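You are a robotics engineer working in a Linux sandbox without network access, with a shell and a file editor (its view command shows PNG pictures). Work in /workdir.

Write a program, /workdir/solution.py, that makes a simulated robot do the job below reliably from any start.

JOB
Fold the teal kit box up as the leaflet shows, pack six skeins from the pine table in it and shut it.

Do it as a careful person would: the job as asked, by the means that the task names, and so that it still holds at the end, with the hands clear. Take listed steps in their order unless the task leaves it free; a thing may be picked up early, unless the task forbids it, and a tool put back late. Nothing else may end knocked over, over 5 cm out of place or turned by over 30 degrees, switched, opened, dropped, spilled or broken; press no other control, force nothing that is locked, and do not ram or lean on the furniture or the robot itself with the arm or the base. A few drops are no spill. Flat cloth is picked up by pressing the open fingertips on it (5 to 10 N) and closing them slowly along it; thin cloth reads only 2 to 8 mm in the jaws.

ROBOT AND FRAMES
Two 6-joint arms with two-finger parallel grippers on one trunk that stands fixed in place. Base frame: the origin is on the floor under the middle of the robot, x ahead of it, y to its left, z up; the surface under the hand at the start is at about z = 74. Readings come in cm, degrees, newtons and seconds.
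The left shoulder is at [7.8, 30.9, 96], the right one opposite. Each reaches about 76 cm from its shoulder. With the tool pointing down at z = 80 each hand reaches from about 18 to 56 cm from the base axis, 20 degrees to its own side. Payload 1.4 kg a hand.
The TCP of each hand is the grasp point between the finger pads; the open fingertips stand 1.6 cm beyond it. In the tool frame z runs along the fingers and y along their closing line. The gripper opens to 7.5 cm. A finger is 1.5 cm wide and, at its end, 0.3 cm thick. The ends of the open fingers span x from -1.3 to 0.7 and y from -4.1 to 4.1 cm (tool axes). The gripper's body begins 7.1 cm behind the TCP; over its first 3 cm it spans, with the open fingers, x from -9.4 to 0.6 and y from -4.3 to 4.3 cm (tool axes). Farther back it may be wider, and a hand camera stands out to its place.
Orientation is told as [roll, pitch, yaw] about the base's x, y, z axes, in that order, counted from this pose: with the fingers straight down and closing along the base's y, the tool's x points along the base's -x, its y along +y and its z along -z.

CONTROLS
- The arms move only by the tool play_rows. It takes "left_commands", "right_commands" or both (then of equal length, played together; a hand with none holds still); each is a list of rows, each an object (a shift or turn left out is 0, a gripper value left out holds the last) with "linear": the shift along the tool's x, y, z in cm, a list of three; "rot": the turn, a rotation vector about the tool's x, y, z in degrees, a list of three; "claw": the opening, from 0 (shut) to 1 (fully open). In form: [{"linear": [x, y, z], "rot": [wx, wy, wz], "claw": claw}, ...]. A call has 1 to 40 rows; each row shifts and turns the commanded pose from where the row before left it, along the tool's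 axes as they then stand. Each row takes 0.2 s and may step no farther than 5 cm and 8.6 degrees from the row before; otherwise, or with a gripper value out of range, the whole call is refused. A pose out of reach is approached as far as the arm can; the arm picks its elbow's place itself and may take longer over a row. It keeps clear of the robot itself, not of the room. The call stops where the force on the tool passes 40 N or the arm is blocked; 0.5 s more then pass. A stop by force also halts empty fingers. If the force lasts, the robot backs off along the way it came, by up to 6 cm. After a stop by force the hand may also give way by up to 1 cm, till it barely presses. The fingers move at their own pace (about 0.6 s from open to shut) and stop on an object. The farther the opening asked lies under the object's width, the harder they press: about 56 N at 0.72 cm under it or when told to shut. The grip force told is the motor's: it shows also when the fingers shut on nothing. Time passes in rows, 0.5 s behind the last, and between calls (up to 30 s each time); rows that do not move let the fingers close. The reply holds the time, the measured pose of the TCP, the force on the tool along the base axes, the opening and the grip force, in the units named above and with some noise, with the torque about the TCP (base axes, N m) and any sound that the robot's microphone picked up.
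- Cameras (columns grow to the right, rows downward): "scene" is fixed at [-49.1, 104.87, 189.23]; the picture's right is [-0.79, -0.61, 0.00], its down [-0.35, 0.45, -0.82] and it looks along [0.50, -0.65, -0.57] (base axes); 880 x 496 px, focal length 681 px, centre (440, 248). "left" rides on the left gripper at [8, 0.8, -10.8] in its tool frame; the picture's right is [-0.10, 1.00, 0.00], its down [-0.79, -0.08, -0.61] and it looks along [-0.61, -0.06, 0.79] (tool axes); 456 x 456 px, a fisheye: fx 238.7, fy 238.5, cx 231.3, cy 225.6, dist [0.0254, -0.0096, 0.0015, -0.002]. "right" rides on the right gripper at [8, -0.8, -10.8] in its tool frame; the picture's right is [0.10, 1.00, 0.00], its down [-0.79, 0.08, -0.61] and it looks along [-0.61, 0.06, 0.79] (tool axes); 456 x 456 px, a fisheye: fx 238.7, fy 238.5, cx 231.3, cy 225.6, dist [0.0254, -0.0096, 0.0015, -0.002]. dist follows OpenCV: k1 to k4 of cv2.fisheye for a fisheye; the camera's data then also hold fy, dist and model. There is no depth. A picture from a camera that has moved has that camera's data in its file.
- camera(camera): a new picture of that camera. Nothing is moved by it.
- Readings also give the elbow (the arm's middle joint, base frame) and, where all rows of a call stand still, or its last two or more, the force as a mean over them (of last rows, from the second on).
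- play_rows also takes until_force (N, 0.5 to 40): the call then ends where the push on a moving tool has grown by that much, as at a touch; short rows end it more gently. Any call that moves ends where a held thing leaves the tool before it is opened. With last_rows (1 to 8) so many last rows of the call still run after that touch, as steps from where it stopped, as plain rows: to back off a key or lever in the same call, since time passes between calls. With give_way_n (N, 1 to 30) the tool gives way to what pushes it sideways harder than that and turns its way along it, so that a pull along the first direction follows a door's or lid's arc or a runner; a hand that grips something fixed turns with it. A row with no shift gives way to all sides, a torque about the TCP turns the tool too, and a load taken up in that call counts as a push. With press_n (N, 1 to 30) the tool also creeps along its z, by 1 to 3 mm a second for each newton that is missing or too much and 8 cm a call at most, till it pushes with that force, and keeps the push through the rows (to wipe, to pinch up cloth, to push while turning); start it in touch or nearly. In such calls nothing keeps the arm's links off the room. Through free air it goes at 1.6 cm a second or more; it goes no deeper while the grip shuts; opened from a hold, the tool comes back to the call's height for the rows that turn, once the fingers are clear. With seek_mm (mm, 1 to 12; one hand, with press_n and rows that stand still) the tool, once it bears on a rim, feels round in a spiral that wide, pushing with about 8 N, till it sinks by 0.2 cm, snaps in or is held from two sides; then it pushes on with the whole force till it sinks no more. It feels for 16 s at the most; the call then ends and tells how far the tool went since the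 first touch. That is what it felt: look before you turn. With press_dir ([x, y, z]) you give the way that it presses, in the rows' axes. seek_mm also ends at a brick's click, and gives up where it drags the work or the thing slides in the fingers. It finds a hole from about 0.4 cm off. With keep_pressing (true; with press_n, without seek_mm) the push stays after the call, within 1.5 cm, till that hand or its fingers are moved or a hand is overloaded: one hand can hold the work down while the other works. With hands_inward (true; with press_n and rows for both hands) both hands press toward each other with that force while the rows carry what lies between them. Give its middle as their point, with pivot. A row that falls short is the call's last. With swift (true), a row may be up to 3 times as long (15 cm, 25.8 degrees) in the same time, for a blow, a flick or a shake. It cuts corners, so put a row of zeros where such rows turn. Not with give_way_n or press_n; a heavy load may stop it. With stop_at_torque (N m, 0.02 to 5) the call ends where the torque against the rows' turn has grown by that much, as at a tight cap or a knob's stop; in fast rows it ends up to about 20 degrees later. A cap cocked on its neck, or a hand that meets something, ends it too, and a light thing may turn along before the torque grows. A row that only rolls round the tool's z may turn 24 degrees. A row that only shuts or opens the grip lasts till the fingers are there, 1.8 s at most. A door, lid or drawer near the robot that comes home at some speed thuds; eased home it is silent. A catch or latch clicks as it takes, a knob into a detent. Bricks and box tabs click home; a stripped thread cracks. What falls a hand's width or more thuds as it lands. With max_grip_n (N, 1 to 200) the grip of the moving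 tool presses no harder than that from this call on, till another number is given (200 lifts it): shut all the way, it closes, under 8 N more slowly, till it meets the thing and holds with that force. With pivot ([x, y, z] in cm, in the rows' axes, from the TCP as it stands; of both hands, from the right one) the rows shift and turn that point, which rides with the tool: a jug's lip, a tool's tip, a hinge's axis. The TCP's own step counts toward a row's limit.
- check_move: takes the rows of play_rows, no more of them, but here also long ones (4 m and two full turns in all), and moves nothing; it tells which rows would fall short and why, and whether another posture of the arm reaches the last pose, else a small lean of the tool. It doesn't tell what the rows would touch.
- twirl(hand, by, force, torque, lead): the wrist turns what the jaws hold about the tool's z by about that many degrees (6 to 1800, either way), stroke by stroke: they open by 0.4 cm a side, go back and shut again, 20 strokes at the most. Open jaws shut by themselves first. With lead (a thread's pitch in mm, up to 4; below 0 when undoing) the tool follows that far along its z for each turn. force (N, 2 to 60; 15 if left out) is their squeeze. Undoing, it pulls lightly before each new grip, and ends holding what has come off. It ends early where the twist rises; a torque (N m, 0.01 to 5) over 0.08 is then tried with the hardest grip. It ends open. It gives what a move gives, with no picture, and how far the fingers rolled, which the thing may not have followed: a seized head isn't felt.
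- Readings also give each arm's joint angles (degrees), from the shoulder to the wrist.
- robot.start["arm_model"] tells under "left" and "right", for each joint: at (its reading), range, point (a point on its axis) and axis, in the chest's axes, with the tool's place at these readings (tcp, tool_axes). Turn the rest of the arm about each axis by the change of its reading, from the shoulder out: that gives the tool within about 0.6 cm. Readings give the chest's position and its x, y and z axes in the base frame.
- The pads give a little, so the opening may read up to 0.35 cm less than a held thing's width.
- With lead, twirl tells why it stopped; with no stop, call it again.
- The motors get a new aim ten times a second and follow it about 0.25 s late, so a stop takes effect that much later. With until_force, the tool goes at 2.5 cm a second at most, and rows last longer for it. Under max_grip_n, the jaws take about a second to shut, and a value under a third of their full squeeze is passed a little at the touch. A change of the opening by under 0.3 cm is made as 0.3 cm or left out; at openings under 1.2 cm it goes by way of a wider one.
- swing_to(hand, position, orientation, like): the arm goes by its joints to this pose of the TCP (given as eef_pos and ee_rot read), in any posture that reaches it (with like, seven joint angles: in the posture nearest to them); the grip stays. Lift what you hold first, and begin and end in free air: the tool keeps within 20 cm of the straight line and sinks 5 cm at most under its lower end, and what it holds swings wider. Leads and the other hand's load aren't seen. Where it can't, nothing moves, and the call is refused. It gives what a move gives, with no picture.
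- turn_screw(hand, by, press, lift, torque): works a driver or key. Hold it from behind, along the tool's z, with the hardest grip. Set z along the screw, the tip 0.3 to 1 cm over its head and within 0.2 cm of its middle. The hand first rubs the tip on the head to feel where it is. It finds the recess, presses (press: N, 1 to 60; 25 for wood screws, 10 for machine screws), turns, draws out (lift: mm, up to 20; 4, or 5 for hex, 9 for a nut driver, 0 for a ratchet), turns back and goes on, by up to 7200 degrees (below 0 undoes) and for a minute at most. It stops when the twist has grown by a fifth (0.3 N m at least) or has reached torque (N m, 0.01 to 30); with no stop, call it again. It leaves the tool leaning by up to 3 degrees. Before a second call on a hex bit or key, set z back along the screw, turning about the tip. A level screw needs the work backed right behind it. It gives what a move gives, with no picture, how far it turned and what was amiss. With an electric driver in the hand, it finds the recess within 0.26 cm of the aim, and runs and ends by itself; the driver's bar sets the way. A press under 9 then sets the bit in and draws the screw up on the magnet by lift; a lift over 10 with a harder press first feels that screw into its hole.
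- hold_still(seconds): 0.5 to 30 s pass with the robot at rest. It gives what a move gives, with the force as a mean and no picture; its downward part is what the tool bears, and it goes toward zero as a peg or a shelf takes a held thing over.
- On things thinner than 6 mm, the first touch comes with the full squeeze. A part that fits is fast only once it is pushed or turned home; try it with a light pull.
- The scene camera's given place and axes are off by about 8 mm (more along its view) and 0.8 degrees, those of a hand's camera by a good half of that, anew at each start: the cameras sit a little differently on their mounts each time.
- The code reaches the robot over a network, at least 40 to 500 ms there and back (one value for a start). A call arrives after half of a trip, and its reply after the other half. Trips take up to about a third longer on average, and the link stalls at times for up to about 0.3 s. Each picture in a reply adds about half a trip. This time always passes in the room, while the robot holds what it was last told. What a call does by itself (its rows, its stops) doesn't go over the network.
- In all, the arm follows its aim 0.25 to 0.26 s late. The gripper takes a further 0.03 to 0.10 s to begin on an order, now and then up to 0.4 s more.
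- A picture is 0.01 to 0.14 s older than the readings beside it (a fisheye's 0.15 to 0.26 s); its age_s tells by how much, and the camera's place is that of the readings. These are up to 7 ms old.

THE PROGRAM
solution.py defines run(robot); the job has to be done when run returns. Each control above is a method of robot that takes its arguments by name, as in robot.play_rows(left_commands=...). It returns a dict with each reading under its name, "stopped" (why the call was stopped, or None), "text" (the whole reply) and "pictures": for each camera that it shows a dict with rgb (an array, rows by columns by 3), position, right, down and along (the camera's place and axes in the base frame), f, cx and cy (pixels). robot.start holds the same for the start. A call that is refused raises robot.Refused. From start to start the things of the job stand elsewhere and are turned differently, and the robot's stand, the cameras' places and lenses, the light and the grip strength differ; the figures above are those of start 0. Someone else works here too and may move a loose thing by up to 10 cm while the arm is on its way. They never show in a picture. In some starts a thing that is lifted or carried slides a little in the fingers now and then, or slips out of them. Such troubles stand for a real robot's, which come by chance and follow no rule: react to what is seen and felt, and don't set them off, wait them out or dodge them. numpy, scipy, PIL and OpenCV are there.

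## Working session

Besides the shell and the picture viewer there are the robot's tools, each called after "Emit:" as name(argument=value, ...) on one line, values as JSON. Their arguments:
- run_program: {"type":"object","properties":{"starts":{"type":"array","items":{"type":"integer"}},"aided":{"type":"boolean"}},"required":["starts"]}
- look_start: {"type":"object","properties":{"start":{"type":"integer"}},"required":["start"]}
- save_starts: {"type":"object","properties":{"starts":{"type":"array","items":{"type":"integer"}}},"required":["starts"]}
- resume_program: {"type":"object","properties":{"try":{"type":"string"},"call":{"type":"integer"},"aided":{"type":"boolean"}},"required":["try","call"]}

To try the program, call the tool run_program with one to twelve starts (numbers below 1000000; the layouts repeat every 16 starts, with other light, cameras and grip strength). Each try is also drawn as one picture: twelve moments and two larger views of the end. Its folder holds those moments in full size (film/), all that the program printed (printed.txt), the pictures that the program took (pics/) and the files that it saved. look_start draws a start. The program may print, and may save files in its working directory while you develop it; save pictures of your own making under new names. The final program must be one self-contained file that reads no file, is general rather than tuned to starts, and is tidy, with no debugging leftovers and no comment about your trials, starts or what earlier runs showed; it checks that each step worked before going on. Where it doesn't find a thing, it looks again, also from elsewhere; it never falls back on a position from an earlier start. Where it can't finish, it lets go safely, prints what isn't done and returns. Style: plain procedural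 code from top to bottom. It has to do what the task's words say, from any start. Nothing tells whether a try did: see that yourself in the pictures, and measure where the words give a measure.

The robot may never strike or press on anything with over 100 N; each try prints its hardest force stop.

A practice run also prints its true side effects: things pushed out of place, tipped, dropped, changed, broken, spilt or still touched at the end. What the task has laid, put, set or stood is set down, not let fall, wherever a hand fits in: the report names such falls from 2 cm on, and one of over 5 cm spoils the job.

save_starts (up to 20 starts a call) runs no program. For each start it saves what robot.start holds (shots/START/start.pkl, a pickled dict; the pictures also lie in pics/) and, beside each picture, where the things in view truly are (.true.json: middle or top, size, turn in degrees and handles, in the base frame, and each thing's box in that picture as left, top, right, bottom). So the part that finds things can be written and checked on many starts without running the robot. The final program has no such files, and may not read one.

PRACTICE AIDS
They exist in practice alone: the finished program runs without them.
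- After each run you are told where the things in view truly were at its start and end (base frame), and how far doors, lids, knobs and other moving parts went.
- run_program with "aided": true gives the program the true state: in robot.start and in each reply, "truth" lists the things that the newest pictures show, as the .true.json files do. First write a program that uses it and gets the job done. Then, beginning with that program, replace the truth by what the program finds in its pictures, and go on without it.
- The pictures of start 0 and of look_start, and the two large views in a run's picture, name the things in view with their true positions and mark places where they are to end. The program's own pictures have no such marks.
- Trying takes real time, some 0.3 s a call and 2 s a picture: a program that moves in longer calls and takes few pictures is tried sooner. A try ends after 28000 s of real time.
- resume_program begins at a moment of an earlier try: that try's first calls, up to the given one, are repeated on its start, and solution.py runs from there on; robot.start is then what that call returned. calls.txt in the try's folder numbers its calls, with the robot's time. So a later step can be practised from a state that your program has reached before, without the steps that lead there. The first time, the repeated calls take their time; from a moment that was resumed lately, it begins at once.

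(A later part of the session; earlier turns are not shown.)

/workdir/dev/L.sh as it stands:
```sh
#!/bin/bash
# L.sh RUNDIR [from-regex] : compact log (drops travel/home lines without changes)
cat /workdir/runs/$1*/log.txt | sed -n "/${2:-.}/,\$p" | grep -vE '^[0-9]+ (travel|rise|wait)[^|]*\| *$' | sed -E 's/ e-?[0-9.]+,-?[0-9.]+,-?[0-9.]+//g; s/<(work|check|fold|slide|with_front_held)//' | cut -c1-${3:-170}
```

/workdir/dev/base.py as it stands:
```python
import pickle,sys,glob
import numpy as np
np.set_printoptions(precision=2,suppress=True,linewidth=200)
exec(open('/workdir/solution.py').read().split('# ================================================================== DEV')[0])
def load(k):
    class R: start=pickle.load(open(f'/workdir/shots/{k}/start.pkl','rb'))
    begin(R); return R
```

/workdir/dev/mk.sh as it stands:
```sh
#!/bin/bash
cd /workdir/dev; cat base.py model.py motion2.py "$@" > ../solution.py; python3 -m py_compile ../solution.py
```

```bash
cd /workdir && for k in 8 10 14; do echo == $k; dev/L.sh 073_start$k 'MARK start_front' 150 | sed '/MARK lock_front/q' | sed -n '/roll_front/,$p' | cut -d' ' -f2- | sed -E 's/press_tabs:/pt/; s/<lock_front//' | tail -n +7 | grep -vE '^wait.*\| $'; done
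```

```text
== 8
fold:1252 L -7.26,5.50,3.33 F-0,-0,-5 o4.6 | feL=90 inner=15 rim=98 front=90 sR=90
fold:1252 L -7.10,5.39,2.44 F-0,-0,-6 o4.2 | inner=28
fold:1252 L -7.04,5.37,1.72 F-0,-0,-7 o3.6 | inner=40 front=90
pt1224 L -7.12,5.38,1.24 F-0,-0,-6 o2.7 | inner=55
pt1229 L -6.71,5.52,1.29 F-1,-0,1 o1.5 | box 40.5,-3.9,74.3,0.0,1.0 back=1 inner=97 front=89 rim=74
grip:595<pt1230 L -7.04,5.55,1.13 F-1,0,2 o0.9 | box 40.5,-3.9,74.2,0.0,0.0 back=0 inner=111 front=90 rim=69
pt1232 L -6.48,5.57,1.31 F-1,1,9 o0.9 | 
wait:603<pt1233 L -6.50,5.54,1.33 F-1,1,9 o0.9 R 5.43,3.33,-0.21 F-0,-0,-24 o0.0 | box 40.5,-3.9,74.2,0.0,1.0 
pt1234 L -6.65,5.49,0.89 F-0,-0,-15 o0.9 | box 40.5,-3.9,74.1,0.0,0.0 inner=110 rim=70
grip:595<pt1235 L -6.65,5.49,0.89 F-0,-0,-15 o0.9 | 
pt1236 L -6.65,5.49,0.87 F-0,-1,-16 o0.9 | 
pt1238 L -7.18,5.43,1.32 F-0,0,0 o2.9 | inner=108
pt1224 L -7.49,5.87,0.39 F-0,-0,-2 o2.9 | 
pt1229 L -6.72,5.69,0.35 F-1,-1,-2 o1.8 | 
grip:595<pt1230 L -7.10,5.78,0.36 F-0,-1,-1 o0.8 | box 40.5,-3.9,74.1,-1.0,0.0 inner=110
pt1232 L -6.52,5.83,0.41 F-1,-0,7 o0.8 | box 40.5,-3.9,74.2,-1.0,0.0 
pt1234 L -6.65,5.81,0.09 F-0,-1,-18 o0.8 | box 40.5,-3.9,74.1,-1.0,0.0 
grip:595<pt1235 L -6.67,5.79,0.08 F-0,-1,-17 o0.9 | inner=109 rim=71
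pt1236 L -6.64,5.82,0.05 F-0,-1,-18 o0.9 | inner=108 rim=72
wait:603<pt1237 L -6.64,5.82,0.04 F-0,-1,-18 o0.9 R 5.46,3.32,-0.22 F-0,-1,-24 o0.0 | inner=107 rim=73
pt1238 L -7.10,5.42,0.45 F-0,-0,-1 o2.9 | inner=104 rim=75
pt1224 L -7.42,5.80,0.37 F-0,0,-1 o2.9 | 
pt1229 L -6.94,5.67,0.33 F-0,-1,-1 o1.3 | inner=103 rim=75
grip:595<pt1230 L -7.12,5.72,0.31 F-0,-1,-0 o0.8 | rim=77
pt1232 L -6.48,5.77,0.44 F-1,0,8 o0.8 | box 40.5,-3.9,74.2,-1.0,0.0 
pt1234 L -6.61,5.77,0.08 F-0,-1,-16 o0.8 | box 40.5,-3.9,74.1,-1.0,0.0 
grip:595<pt1235 L -6.61,5.76,0.08 F-0,-1,-16 o0.9 | 
pt1236 L -6.60,5.77,0.06 F-0,-1,-17 o0.9 | 
wait:603<pt1237 L -6.60,5.77,0.06 F-0,-1,-17 o0.9 R 5.47,3.32,-0.22 F-0,-1,-24 o0.0 | rim=77
pt1238 L -7.29,5.48,0.43 F-0,0,1 o2.9 | inner=101
  LOOK#37 R inspect:770 True 40.4,-4.0,-0.7 true 40.5,-3.9,74.1,-1.0,0.0 front=89.0(89.5) fit 164/0.84/0.01/0.14
lock_front call 305 time 565.2 | sR=90 beR=-44 feR=89 sL=90 beL=-42 feL=90 front=90 inner=101 rim=77
== 10
fold:1252 R -7.11,5.52,3.23 F-0,0,-4 o4.5 | inner=14 rim=98
fold:1252 R -7.04,5.47,2.51 F-1,0,-6 o4.2 | inner=25
fold:1252 R -7.07,5.45,1.47 F-1,0,-4 o3.7 | inner=42
pt1224 R -7.14,5.48,1.29 F-0,-0,-6 o2.7 | inner=54
pt1229 R -6.77,5.60,1.29 F-1,-0,1 o1.6 | inner=91 front=89 rim=77
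grip:595<pt1230 R -7.03,5.64,1.35 F-0,-0,-0 o0.9 | inner=111 front=90 rim=69
pt1232 R -6.48,5.59,1.45 F-1,0,8 o0.9 | box 40.6,1.8,74.2,-1.0,0.0 
pt1234 R -6.57,5.67,1.27 F-0,-0,-18 o0.9 | box 40.6,1.8,74.1,-1.0,0.0 
grip:595<pt1235 R -6.57,5.68,1.27 F-0,-0,-17 o0.9 | 
pt1236 R -6.58,5.66,1.26 F-0,-0,-19 o0.9 | inner=110 rim=70
pt1238 R -7.25,5.68,1.29 F-0,-0,1 o2.9 | inner=108
pt1224 R -7.61,5.99,0.29 F-0,0,-1 o2.9 | 
pt1229 R -6.79,5.83,0.25 F-1,-1,-1 o1.8 | inner=99 front=89 rim=71
grip:595<pt1230 R -7.10,5.90,0.28 F-0,-1,-2 o0.8 | box 40.6,1.8,74.1,0.0,0.0 front=90 inner=112 rim=69
pt1232 R -6.56,5.91,0.28 F-1,-1,7 o0.8 | box 40.6,1.8,74.2,0.0,0.0 
pt1234 R -6.70,5.89,0.08 F-0,-0,-17 o0.8 | box 40.6,1.8,74.1,0.0,0.0 
grip:595<pt1235 R -6.70,5.88,0.06 F-0,-0,-16 o0.9 | box 40.6,1.8,74.1,-1.0,0.0 inner=109 rim=71
pt1236 R -6.70,5.87,0.05 F-0,-0,-17 o0.9 | inner=109 rim=72
pt1238 R -7.36,5.62,0.38 F-0,-0,1 o2.9 | inner=105 rim=74
pt1224 R -7.65,6.13,0.30 F-0,0,1 o2.9 | 
pt1229 R -6.84,5.95,0.25 F-0,-1,-1 o1.7 | rim=75
grip:595<pt1230 R -7.14,5.98,0.24 F-0,-1,0 o0.8 | inner=104 rim=77
pt1232 R -6.57,5.95,0.32 F-1,-0,8 o0.8 | box 40.6,1.8,74.2,-1.0,0.0 
pt1234 R -6.73,5.96,0.09 F-0,-0,-16 o0.8 | box 40.6,1.8,74.1,-1.0,0.0 
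grip:595<pt1235 R -6.73,5.96,0.08 F-0,-0,-16 o0.9 | 
pt1236 R -6.73,5.96,0.07 F-0,-0,-17 o0.9 | inner=102 rim=78
wait:603<pt1237 L 5.18,3.34,-0.22 F-0,-1,-23 o0.0 R -6.73,5.96,0.06 F-0,-0,-17 o0.9 | inner=102 rim=79
pt1238 R -7.32,5.73,0.34 F-0,-0,1 o2.9 | inner=100
rise:610<let_go:831 L 5.47,3.00,10.29 F-0,-0,-1 o0.0 | box 40.6,1.8,74.2,-1.0,0.0 
  LOOK#36 L inspect:770 True 40.3,1.8,-0.1 true 40.6,1.8,74.2,-1.0,0.0 front=89.0(89.5) fit 171/0.84/0.01/0.13
lock_front call 310 time 538.9 | sR=90 beR=-42 feR=90 sL=90 feL=89 beL=-43 front=90 inner=100 rim=79
== 14
fold:1252 L -7.18,5.54,3.08 F-1,0,-4 o4.5 | inner=16 rim=98
fold:1252 L -7.15,5.53,2.29 F-1,0,-5 o4.2 | inner=28
fold:1252 L -7.11,5.54,1.69 F-1,-0,-6 o3.6 | inner=40
pt1224 L -7.21,5.50,1.17 F-0,0,-4 o2.7 | inner=55
pt1229 L -6.85,5.63,1.16 F-1,-0,1 o1.5 | box 40.6,0.0,74.2,-1.0,0.0 inner=96 front=89 rim=74
grip:595<pt1230 L -7.13,5.64,1.17 F-1,-0,1 o0.9 | box 40.7,0.0,74.1,-1.0,0.0 inner=112 front=90 rim=68
pt1232 L -6.50,5.68,1.30 F-2,0,9 o0.9 | box 40.7,0.0,74.2,-1.0,0.0 
wait:603<pt1233 L -6.51,5.67,1.30 F-1,0,9 o0.9 R 5.26,3.18,-0.63 F1,-1,-23 o0.0 | box 40.6,0.0,74.2,-1.0,0.0 
pt1234 L -6.66,5.63,1.09 F-0,-0,-17 o0.9 | box 40.6,0.0,74.1,-1.0,0.0 
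grip:595<pt1235 L -6.67,5.64,1.08 F-0,-0,-17 o0.9 | rim=68
pt1236 L -6.67,5.65,1.07 F-0,-0,-18 o0.9 | 
pt1238 L -7.25,5.57,1.34 F-0,-0,1 o2.9 | inner=84 front=87 rim=69
pt1224 L -7.27,5.59,0.71 F-0,0,-3 o2.9 | inner=86 rim=72
pt1229 L -6.97,5.55,0.44 F-1,-0,2 o1.5 | front=89 inner=101
grip:595<pt1230 L -7.16,5.62,0.44 F-0,-0,1 o0.9 | box 40.7,0.0,74.1,-2.0,0.0 front=90 inner=111 rim=70
wait:603<pt1231 L -7.17,5.63,0.44 F-0,-0,1 o0.9 R 5.26,3.17,-0.64 F1,-1,-23 o0.0 | box 40.6,0.0,74.1,-2.0,0.0 
pt1232 L -6.61,5.64,0.64 F-1,0,9 o0.9 | box 40.6,0.0,74.2,-2.0,1.0 rim=69
wait:603<pt1233 L -6.60,5.63,0.63 F-1,0,9 o0.9 R 5.25,3.17,-0.61 F2,-1,-23 o0.0 | inner=111
pt1234 L -6.74,5.62,0.32 F-1,0,-15 o0.9 | box 40.6,0.0,74.1,-2.0,0.0 
grip:595<pt1235 L -6.73,5.62,0.32 F-1,0,-15 o0.9 | 
pt1236 L -6.70,5.64,0.30 F-0,0,-16 o0.9 | 
pt1238 L -7.12,5.45,0.76 F-0,0,0 o2.9 | inner=106 rim=70
pt1224 L -7.45,5.79,0.69 F-0,-0,-1 o2.9 | 
pt1229 L -7.18,5.54,0.61 F-1,0,2 o1.4 | 
grip:595<pt1230 L -7.26,5.54,0.62 F-0,0,3 o0.8 | inner=110
pt1232 L -6.70,5.53,0.81 F-1,0,9 o0.8 | box 40.6,0.0,74.2,-1.0,0.0 
wait:603<pt1233 L -6.71,5.48,0.89 F-1,1,8 o0.8 R 5.19,3.16,-0.61 F2,-1,-23 o0.0 | box 40.6,0.0,74.2,-1.0,1.0 
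pt1234 L -6.85,5.47,0.54 F-0,0,-16 o0.8 | box 40.5,0.0,74.1,-1.0,0.0 
grip:595<pt1235 L -6.81,5.50,0.53 F-0,0,-16 o0.9 | inner=109 rim=71
pt1236 L -6.75,5.54,0.53 F0,0,-17 o0.9 | 
wait:603<pt1237 L -6.78,5.52,0.52 F0,0,-17 o0.9 R 5.20,3.16,-0.65 F2,-1,-23 o0.0 | inner=108 rim=73
pt1238 L -7.24,5.54,0.74 F-0,0,0 o2.9 | inner=105 rim=74
travel:576<home:618 L -9.20,26.91,19.08 F0,-0,2 o7.5 | rim=75
rise:610<let_go:831 R 5.44,3.00,10.03 F-0,-0,-0 o0.0 | box 40.5,0.0,74.2,-1.0,0.0 inner=104
  LOOK#37 R inspect:770 True 40.4,0.0,-1.5 true 40.5,0.0,74.2,-1.0,0.0 front=88.4(89.6) fit 170/0.84/0.01/0.13
lock_front call 318 time 542.4 | sR=89 feR=89 beR=-42 sL=90 beL=-43 feL=90 front=90 inner=104 rim=75
```

```bash
cd /workdir && for k in 072_start1 072_start2 072_start4 072_start5 073_start7 073_start9 073_start11 073_start12 073_start15 073_start16; do echo == $k; dev/L.sh $k 'MARK start_front' 150 | sed '/heard: click/q' | sed -n '/press_tabs/,$p' | cut -d' ' -f2- | sed -E 's/press_tabs:/pt/; s/<lock_front//; s/box [^ ]* ?//; s/[LR] 5\.[0-9]+,3[^ ]* [^ ]* o0.0 //; s/^(grip|wait):[0-9]+<pt[0-9]+/\1/; s/ [LR] -[0-9.]+,[0-9.]+,/ z/; s/F-?[0-9]+,-?[0-9]+,/F/; s/ \| / /; s/^pt12//' | grep -vE '^wait.*o[0-9.]+ *$' | tr '\n' ';' ; echo; done; for k in 8 10 14; do grep -B1 'heard: click' runs/073_start$k/log.txt | head -1| cut -c1-200; done
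```

```text
== 072_start1
15 z1.16 F-4 o2.9 inner=52;20 z1.18 F2 o1.7 inner=85 front=89 rim=81;grip z1.16 F2 o0.9 inner=109 front=90 rim=71;23 z1.35 F9 o0.9 ;25 z1.12 F-17 o0.9 inner=108 rim=72;grip z1.10 F-17 o0.9 inner=108;27 z1.08 F-18 o0.9 inner=106 rim=74;wait z1.07 F-18 o0.9 inner=106 rim=75;29 z1.11 F3 o2.9 inner=103 rim=76;15 z0.53 F-1 o2.9 ;20 z0.23 F1 o1.3 ;grip z0.25 F0 o0.9 rim=78;23 z0.28 F9 o0.9 ;25 z0.12 F-16 o0.9 ;grip z0.11 F-16 o0.9 inner=102;27 z0.10 F-17 o0.9 ;wait z0.10 F-17 o0.9 rim=78;29 z0.50 F0 o2.9 inner=100;15 z0.42 F-0 o2.9 ;20 z0.23 F1 o1.4 ;grip z0.20 F1 o0.9 inner=101 rim=79;23 z0.28 F10 o0.9 ;25 z0.15 F-16 o0.9 ;grip z0.14 F-16 o0.9 ;27 z0.12 F-17 o0.9 ;wait z0.12 F-17 o0.9 inner=100;29 z0.58 F1 o2.9 inner=99;travel:576<home:618 z19.07 F3 o7.5 feR=90;rise:610<let_go:830 R 5.28,2.79,9.86 F1 o0.0 ;  LOOK#37 R inspect:769 True 39.8,-0.4,0.8 true 39.9,-0.3,74.2,1.0,0.0 front=87.9(89.5) fit 161/0.82/0.01/0.14;lock_front call 296 time 474.9 sR=90 beR=-44 feR=90 sL=90 feL=90 beL=-43 front=90 inner=99 rim=79;  LOOK#38 L confirm_place:987<take_front True 39.8,-0.3,1.0 true 39.9,-0.3,74.2,1.0,0.0 fit 125/0.67/0.00/0.12;take_front:1280 z2.82 F2 o3.9 ;take_front:1281 z2.59 F3 o1.2 ;grip:595<take_front:1282 z2.58 F4 o0.9 inner=100;slide:1302 z2.69 F4 o0.9 ;release_front:1293 z10.03 F1 o3.5 inner=99;  LOOK#39 L inspect:769 True 36.3,0.3,0.5 true 36.4,0.2,74.2,0.0,0.0 fit 208/0.94/0.00/0.13;  LOOK#40 R confirm_place:987<take_front True 36.3,0.3,0.2 true 36.4,0.2,74.2,0.0,0.0 fit 125/0.69/0.00/0.12;take_front:1280<hold_front z3.00 F1 o4.0 ;take_front:1281<hold_front z2.86 F1 o1.2 ;grip:595<take_front:1282 z2.86 F1 o0.9 inner=100;hold_front:1289<bend_back_ear z2.78 F-3 o0.9 ;bend_back_ear:1314 L 8.78,11.89,2.53 F0 o4.5 ;twist_ear:1102<bend_back_ear L 8.62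,11.96,2.01 F3 o0.7 ;grip:595<twist_ear:1103 L 8.56,12.02,2.00 F2 o0.2 beL=-42;twist_ear:1104<bend_back_ear L 4.88,7.19,2.18 F2 o0.2 beL=123 sL=90;  TEXT ['heard: click, click'];
== 072_start2
15 z1.07 F-4 o2.7 inner=56;20 z1.02 F0 o1.2 inner=108 front=90 rim=70;  TEXT ['stopped in row 2 (left hand): the held thing left the tool; the commanded pose is now the measured one'];20 z1.03 F2 o1.2 ;grip z1.03 F2 o0.8 inner=110;23 z1.10 F9 o0.8 ;25 z1.05 F-17 o0.8 rim=70;grip z1.00 F-17 o0.9 inner=105 rim=75;27 z0.98 F-18 o0.9 inner=104 rim=77;wait z0.97 F-18 o0.9 inner=102 rim=78;29 z1.23 F0 o2.9 inner=100;15 z0.65 F-1 o2.9 ;20 z0.37 F2 o1.7 ;grip z0.39 F2 o0.8 inner=101 rim=79;23 z0.60 F8 o0.9 ;wait z0.59 F8 o0.9 back=1;25 z0.38 F-15 o0.8 back=0;grip z0.36 F-15 o0.9 ;27 z0.35 F-16 o0.9 ;wait z0.35 F-16 o0.9 inner=100 rim=80;29 z0.72 F0 o2.9 inner=99;  TEXT ['heard: click, click'];
== 072_start4
15 z0.96 F-4 o2.7 inner=58;20 z1.03 F-1 o1.4 inner=100 front=89 rim=72;grip z1.05 F-1 o0.8 front=90 inner=111 rim=69;23 z1.25 F6 o0.8 ;25 z0.77 F-18 o0.8 ;grip z0.72 F-18 o0.9 inner=105 rim=75;27 z0.62 F-18 o0.9 inner=101 rim=80;  TEXT ['heard: click, click'];
== 072_start5
15 z1.02 F-4 o3.0 feL=90 inner=54;20 z1.05 F0 o1.4 inner=101 front=89 rim=72;grip z1.05 F-0 o0.8 front=90 inner=112 rim=68;23 z1.13 F7 o0.8 ;25 z0.92 F-17 o0.8 ;grip z0.82 F-16 o0.9 inner=103 rim=77;27 z0.79 F-18 o0.9 inner=101 rim=80;  TEXT ['heard: click, click'];
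== 073_start7
24 z1.14 F-6 o2.7 inner=56 rim=98;29 z1.07 F2 o1.6 inner=91 front=89 rim=78;grip z1.10 F1 o0.9 inner=109 front=90 rim=71;32 z1.26 F9 o0.9 ;34 z0.99 F-17 o0.9 ;grip z0.97 F-17 o0.9 inner=107 rim=74;36 z0.90 F-18 o0.9 inner=103 rim=78;wait z0.89 F-18 o0.9 inner=102 rim=79;38 z1.27 F-0 o2.9 inner=100;24 z0.58 F-2 o2.9 ;29 z0.36 F2 o1.8 ;grip z0.36 F1 o0.9 inner=101 rim=79;32 z0.45 F10 o0.9 ;34 z0.19 F-16 o0.9 ;grip z0.19 F-15 o0.9 ;36 z0.17 F-16 o0.9 inner=100;wait z0.17 F-16 o0.9 rim=80;  TEXT ['heard: click, click'];
== 073_start9
24 z1.03 F-4 o2.9 inner=54;29 z1.04 F1 o1.7 feL=90 inner=88 front=89 rim=79;grip z1.02 F1 o0.9 inner=109 front=90 rim=71;32 z1.15 F9 o0.9 ;34 z0.90 F-17 o0.9 ;grip z0.86 F-17 o0.9 inner=106 rim=74;36 z0.85 F-18 o0.9 inner=105 rim=75;wait z0.82 F-18 o0.9 inner=104 rim=76;38 z1.16 F-0 o2.9 inner=101 rim=78;24 z0.69 F-2 o2.9 ;29 z0.41 F1 o1.4 ;grip z0.43 F1 o0.9 rim=78;32 z0.66 F7 o0.9 inner=102;34 z0.27 F-16 o0.9 ;grip z0.25 F-15 o0.9 ;36 z0.25 F-16 o0.9 inner=101;wait z0.25 F-16 o0.9 rim=80;38 z0.87 F-1 o2.9 inner=99;24 z0.63 F-2 o2.9 ;29 z0.47 F1 o1.4 ;grip z0.48 F1 o0.9 inner=100;  TEXT ['heard: click, click'];
== 073_start11
24 z1.19 F-6 o2.8 inner=54;29 z1.26 F0 o1.5 inner=97 front=90 rim=73;grip z1.28 F-0 o0.8 inner=111 rim=69;32 z1.40 F7 o0.8 ;34 z1.11 F-18 o0.8 ;grip z1.06 F-18 o0.9 inner=104 rim=76;36 z1.02 F-18 o0.9 inner=102 rim=79;wait z0.98 F-18 o0.9 inner=100 rim=80;38 z1.25 F-1 o2.9 inner=99;  TEXT ['heard: click, click'];
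== 073_start12
24 z0.79 F-5 o2.9 inner=56;29 z0.81 F-0 o1.4 inner=101 front=89 rim=72;grip z0.80 F-0 o0.9 front=90 inner=110 rim=70;32 z0.94 F7 o0.9 ;34 z0.73 F-18 o0.9 ;grip z0.68 F-18 o0.9 inner=106 rim=75;36 z0.62 F-19 o0.9 inner=102 rim=78;wait z0.61 F-18 o0.9 inner=101 rim=80;38 z0.98 F-1 o2.9 inner=99;24 z0.82 F-2 o2.9 ;29 z0.64 F1 o1.7 ;grip z0.69 F1 o0.9 inner=100 rim=80;  TEXT ['heard: click, click'];
== 073_start15
24 z1.03 F-4 o3.0 inner=54;29 z1.05 F1 o1.7 inner=91 front=89 rim=78;grip z1.08 F0 o0.9 inner=110 front=90 rim=70;32 z1.18 F8 o0.9 ;34 z0.98 F-18 o0.9 ;grip z0.95 F-17 o0.9 inner=107 rim=73;36 z0.92 F-19 o0.9 inner=105 rim=75;wait z0.91 F-19 o0.9 inner=104 rim=76;38 z1.00 F1 o2.9 inner=102;24 z0.80 F-2 o2.9 rim=77;29 z0.57 F2 o1.4 ;grip z0.67 F2 o0.8 inner=103 rim=78;32 z0.85 F9 o0.8 ;34 z0.52 F-16 o0.8 ;grip z0.52 F-15 o0.9 inner=102 rim=78;36 z0.50 F-16 o0.9 ;wait z0.50 F-16 o0.9 inner=101 rim=79;38 z0.81 F0 o3.0 inner=100;24 z0.72 F-1 o3.0 ;29 z0.61 F1 o1.5 ;grip z0.61 F1 o0.8 inner=100 rim=80;32 z0.73 F9 o0.8 ;34 z0.50 F-16 o0.8 ;grip z0.49 F-16 o0.9 ;  TEXT ['heard: click, click'];
== 073_start16
24 z0.87 F-4 o3.0 inner=55 rim=97;29 z0.77 F1 o1.6 feL=90 inner=95 front=89 rim=75;grip z0.75 F1 o0.9 front=90 inner=112 rim=68;32 z0.84 F8 o0.9 ;34 z0.76 F-17 o0.9 ;grip z0.73 F-17 o0.9 inner=109 rim=71;36 z0.71 F-18 o0.9 inner=108 rim=72;wait z0.69 F-18 o0.9 inner=106 rim=74;38 z0.86 F1 o2.9 inner=104 rim=75;24 z0.77 F-2 o2.9 ;29 z0.69 F1 o1.4 ;grip z0.69 F1 o0.9 rim=76;32 z0.75 F8 o0.9 ;34 z0.72 F-17 o0.9 ;grip z0.71 F-17 o0.9 rim=77;36 z0.69 F-18 o0.9 inner=102 rim=78;wait z0.67 F-18 o0.9 inner=101 rim=80;38 z0.84 F0 o2.9 inner=99;24 z0.63 F-1 o2.9 ;29 z0.37 F1 o1.8 ;grip z0.40 F1 o0.9 inner=100 rim=80;  TEXT ['heard: click, click'];
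790 close_lid:1593<close L -1.23,2.70,7.76 e-0.6,1.2,-0.3 F7,-2,-6 o5.1 R 6.75,-0.96,3.31 e-0.7,0.2,0.1 F-5,-0,0 o0.0 | back=87 flap=93 rim=82 lid=76 inner=98
764 close_lid:1593<close L -1.49,2.76,7.31 e-0.9,1.2,-0.8 F6,-1,-5 o4.9 R 6.68,-1.06,3.20 e-0.7,0.1,0.0 F-5,0,1 o0.0 | box 34.0,2.0,74.1,-6.0,0.0 back=87 rim=81 lid=78 inner=98
851 close_lid:1593<close L -1.24,3.04,6.63 e-0.3,1.5,-0.6 F4,-1,-3 o5.0 R 6.55,-1.07,3.06 e-0.9,0.1,-0.1 F-5,1,1 o0.0 | box 33.8,1.0,74.1,-6.0,0.0 flap=110 rim=81 lid=86 inner=98
```

```bash
cd /workdir && for k in 9 11; do echo == $k; dev/L.sh 073_start$k 'heard: click' 170 | grep -E 'LOOK|BACK|GAVE'; done; echo == 13;  dev/L.sh 073_start13 'MARK fold_front_ears' 170 | head -42
```

```text
== 9
   LOOK#60 R inspect:770 True 39.9,-5.3,-0.2 true 40.0,-5.3,74.2,0.0,0.0 front=71.0(89.5) fit 151/0.88/0.00/0.13
   LOOK#61 R confirm_place:988<hold_floor True 39.8,-5.3,-0.3 true 40.0,-5.3,74.2,0.0,0.0 fit 129/0.84/0.00/0.12
   LOOK#62 R inspect:770 True 39.8,-5.3,-0.2 true 40.0,-5.3,74.2,0.0,0.0 front=87.2(89.5) fit 153/0.90/0.00/0.13
   LOOK#63 R confirm_place:988<hold_floor True 39.8,-5.2,-0.3 true 40.0,-5.3,74.2,0.0,0.0 fit 130/0.93/0.00/0.12
   LOOK#64 R inspect:770 True 39.8,-5.3,-0.5 true 40.0,-5.2,74.2,0.0,0.0 front=87.5(89.5) fit 151/0.88/0.00/0.13
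   LOOK#65 R confirm_place:988<hold_floor True 39.8,-5.2,-0.7 true 40.0,-5.2,74.2,0.0,0.0 fit 129/0.92/0.00/0.12
   LOOK#66 R inspect:770 True 39.8,-5.2,-0.6 true 40.0,-5.2,74.2,-1.0,0.0 front=87.1(89.4) fit 150/0.89/0.00/0.13
GAVE UP GiveUp('the inner wall is not locked')
== 11
   LOOK#43 L inspect:770 True 40.4,4.9,0.1 true 40.5,4.8,74.2,0.0,0.0 front=88.5(89.5) fit 179/0.88/0.01/0.13
   LOOK#44 L confirm_place:988<hold_floor True 40.3,4.8,0.3 true 40.5,4.8,74.2,0.0,0.0 fit 168/0.91/0.00/0.11
   LOOK#45 L inspect:770 True 40.4,4.8,0.2 true 40.5,4.8,74.2,0.0,0.0 front=89.1(89.5) fit 178/0.87/0.01/0.13
   LOOK#46 L confirm_place:988<hold_floor True 40.3,4.8,0.2 true 40.5,4.8,74.2,0.0,0.0 fit 170/0.91/0.00/0.11
   LOOK#47 L inspect:770 True 40.4,4.8,0.4 true 40.6,4.8,74.2,0.0,0.0 front=88.6(89.5) fit 178/0.87/0.01/0.13
   LOOK#48 L confirm_place:988<hold_floor True 40.4,4.8,0.5 true 40.6,4.8,74.2,0.0,0.0 fit 171/0.91/0.00/0.11
   LOOK#49 L inspect:770 True 40.4,4.8,0.3 true 40.5,4.8,74.1,0.0,0.0 front=88.8(89.5) fit 176/0.87/0.01/0.13
GAVE UP GiveUp('the inner wall is not locked')
== 13
MARK fold_front_ears call 217 time 366.4 | sR=90 beR=-42 feR=89 sL=91 beL=-42 feL=89
   LOOK#32 R confirm_place:988<tip_box True 40.0,-0.2,-0.0 true 40.2,0.0,74.2,-1.0,0.0 fit 126/0.59/0.02/0.12
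220 tip_box:1156 R 1.40,9.76,1.81 F0,0,2 o4.0 | 
221 tip_box:1157 R 1.41,9.80,1.83 F0,0,2 o0.7 | 
222 grip:595<tip_box:1158 R 1.41,9.81,1.80 F0,0,2 o0.2 | box 40.3,0.1,74.2,-1.0,0.0 
223 tip_box:1160 R -2.96,11.00,5.55 F-0,0,1 o0.0 | box 36.0,-0.9,74.2,-3.0,0.0 sR=84 rim=1
   TEXT ['stopped in row 9 (right hand): the held thing left the tool; the commanded pose is now the measured one']
224 tip_box:1160 L -8.39,27.11,18.94 F0,-0,2 o7.5 R -2.93,10.89,5.62 F-0,-0,0 o0.0 | 
226 tip_box:1162 R 1.49,9.85,2.01 F0,0,1 o0.0 | 
227 grip:595<tip_box:1163 R 1.49,9.81,2.01 F0,0,2 o4.0 | box 36.1,-1.9,74.2,-4.0,0.0 beR=-40 sR=82
   LOOK#33 R inspect:770ed True 36.1,-2.0,-3.6 true 36.1,-1.9,74.2,-4.0,0.0 front=2.5(0.0?) fit 159/0.73/0.01/0.14
   LOOK#34 R confirm_place:988<tip_box True 35.9,-2.8,-3.4 true 36.1,-1.9,74.2,-4.0,0.0 fit 117/0.65/0.01/0.11
237 tip_box:1156 R 1.36,9.66,1.91 F0,0,2 o4.0 | 
238 tip_box:1157 R 1.12,9.86,1.76 F1,0,2 o0.6 | box 36.1,-1.7,74.2,-4.0,0.0 sR=85
239 grip:595<tip_box:1158 R 1.13,9.82,1.77 F0,0,1 o0.2 | box 36.1,-1.8,74.2,-4.0,0.0 sR=90
240 tip_box:1160 R 0.23,8.69,5.63 F4,1,-1 o0.2 | box 34.7,-0.8,77.4,1.0,28.0 feR=88 back=-1 front=28 inner=1
242 tip_box:1162 R 1.97,9.59,2.29 F-1,0,0 o0.2 | box 36.6,-1.7,75.1,-4.0,7.0 sR=89 back=6 front=13
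243 grip:595<tip_box:1163 R 1.93,9.60,2.30 F-0,0,0 o4.0 | box 36.5,-1.7,74.2,-4.0,0.0 back=-0 front=11
   LOOK#35 R inspect:770ed True 36.6,-1.8,-3.5 true 36.5,-1.7,74.2,-4.0,0.0 front=15.0(11.4) fit 208/0.95/0.00/0.13
MARK start_front call 250 time 428.2 | sR=89 beR=-40 feR=88 sL=91 beL=-42 feL=89 rim=1 front=11 inner=1
   LOOK#36 R confirm_place:988<hold_floor True 36.4,-1.8,-3.7 true 36.5,-1.7,74.2,-4.0,0.0 fit 166/0.90/0.00/0.11
253 hold_floor:1038 R 5.43,3.04,1.28 F0,-0,0 o0.0 | 
254 hold_floor:1039 R 5.34,3.09,0.14 F0,-0,-1 o0.0 | box 36.5,-1.7,74.1,-4.0,0.0 
255 hold_floor:1040 R 5.33,3.46,-0.43 F1,-1,-24 o0.0 | 
   LOOK#37 L confirm_place:988<lift_front True 36.2,-1.8,-3.2 true 36.5,-1.7,74.1,-4.0,0.0 fit 109/0.79/0.00/0.12
258 lift_front:1190 L -17.51,5.50,4.77 F2,-0,-10 o3.0 | 
   TEXT ["left hand out of reach, approached as far as the arm can: row 2 (row 2: the arm would meet the robot's body; short by 1.2 cm and 2.0 degrees)"]
   BACKOFF Mishap('a hand fell short')
264 rise:610<back_off:826 R 2.57,4.31,9.09 F7,7,53 o1.2 | box 36.2,-2.2,74.1,-4.0,0.0 
   LOOK#38 R inspect:770 True 36.3,-2.3,-3.7 true 36.2,-2.2,74.1,-4.0,0.0 front=14.9(11.4) fit 211/0.95/0.00/0.13
   LOOK#39 R confirm_place:988<hold_floor True 36.1,-2.3,-3.9 true 36.2,-2.2,74.1,-4.0,0.0 fit 168/0.91/0.00/0.11
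273 hold_floor:1038 R 5.40,2.82,1.25 F0,1,1 o0.0 | 
274 hold_floor:1039 R 5.39,2.97,0.14 F0,0,-2 o0.0 | 
275 hold_floor:1040 R 5.32,3.18,-0.40 F1,-0,-23 o0.0 | 
   LOOK#40 L confirm_place:988<lift_front True 35.9,-2.3,-3.6 true 36.2,-2.2,74.1,-4.0,0.0 fit 111/0.79/0.00/0.12
278 lift_front:1190 L -17.26,5.55,4.88 F2,-0,-10 o3.0 | 
   TEXT ["left hand out of reach, approached as far as the arm can: row 2 (row 2: the arm would meet the robot's body; short by 1.1 cm and 1.0 degrees)"]
   BACKOFF Mishap('a hand fell short')
284 rise:610<back_off:826 R 2.81,4.16,9.07 F7,7,52 o1.2 | box 35.7,-2.9,74.2,-4.0,0.0 
   LOOK#41 R inspect:770 True 35.8,-3.0,-3.7 true 35.7,-2.9,74.2,-4.0,0.0 front=14.8(11.4) fit 204/0.94/0.00/0.13
   LOOK#42 R confirm_place:988<hold_floor True 35.6,-3.0,-3.9 true 35.7,-2.9,74.2,-4.0,0.0 fit 163/0.89/0.00/0.11
293 hold_floor:1038 R 5.31,2.88,1.24 F0,0,1 o0.0 | 
```

```bash
cd /workdir; ls; wc -l src/*.py; cat mk.sh
```

```text
__pycache__
dev
exp.sh
mk.sh
pics
runs
shots
solution.py
src
start0
tmp
x
  141 src/a_geometry.py
  107 src/b_card.py
  188 src/c_vision.py
  187 src/d_motion.py
  130 src/dev.py
  194 src/e_seeing.py
  211 src/f_space.py
  113 src/g_walls.py
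  126 src/h_front.py
  186 src/i_back.py
   76 src/j_pack.py
   89 src/k_shut.py
   39 src/t_cal.py
   32 src/t_cal2.py
   45 src/t_cal3.py
   11 src/t_cal4.py
   43 src/t_cal5.py
   24 src/t_flat.py
   12 src/t_map.py
   28 src/t_map2.py
   49 src/z_run.py
 2031 total
#!/bin/bash
# mk.sh [dev [UNTIL]] : build solution.py from src
cd /workdir; cat src/[a-z]_*.py > /tmp/all.py 2>/dev/null
cat $(ls src/[a-su-z]_*.py) > solution.py
if [ "$1" = dev ]; then cat src/dev.py >> solution.py; echo "UNTIL = '$2'" >> solution.py; fi
python3 -m py_compile solution.py && wc -l solution.py
```

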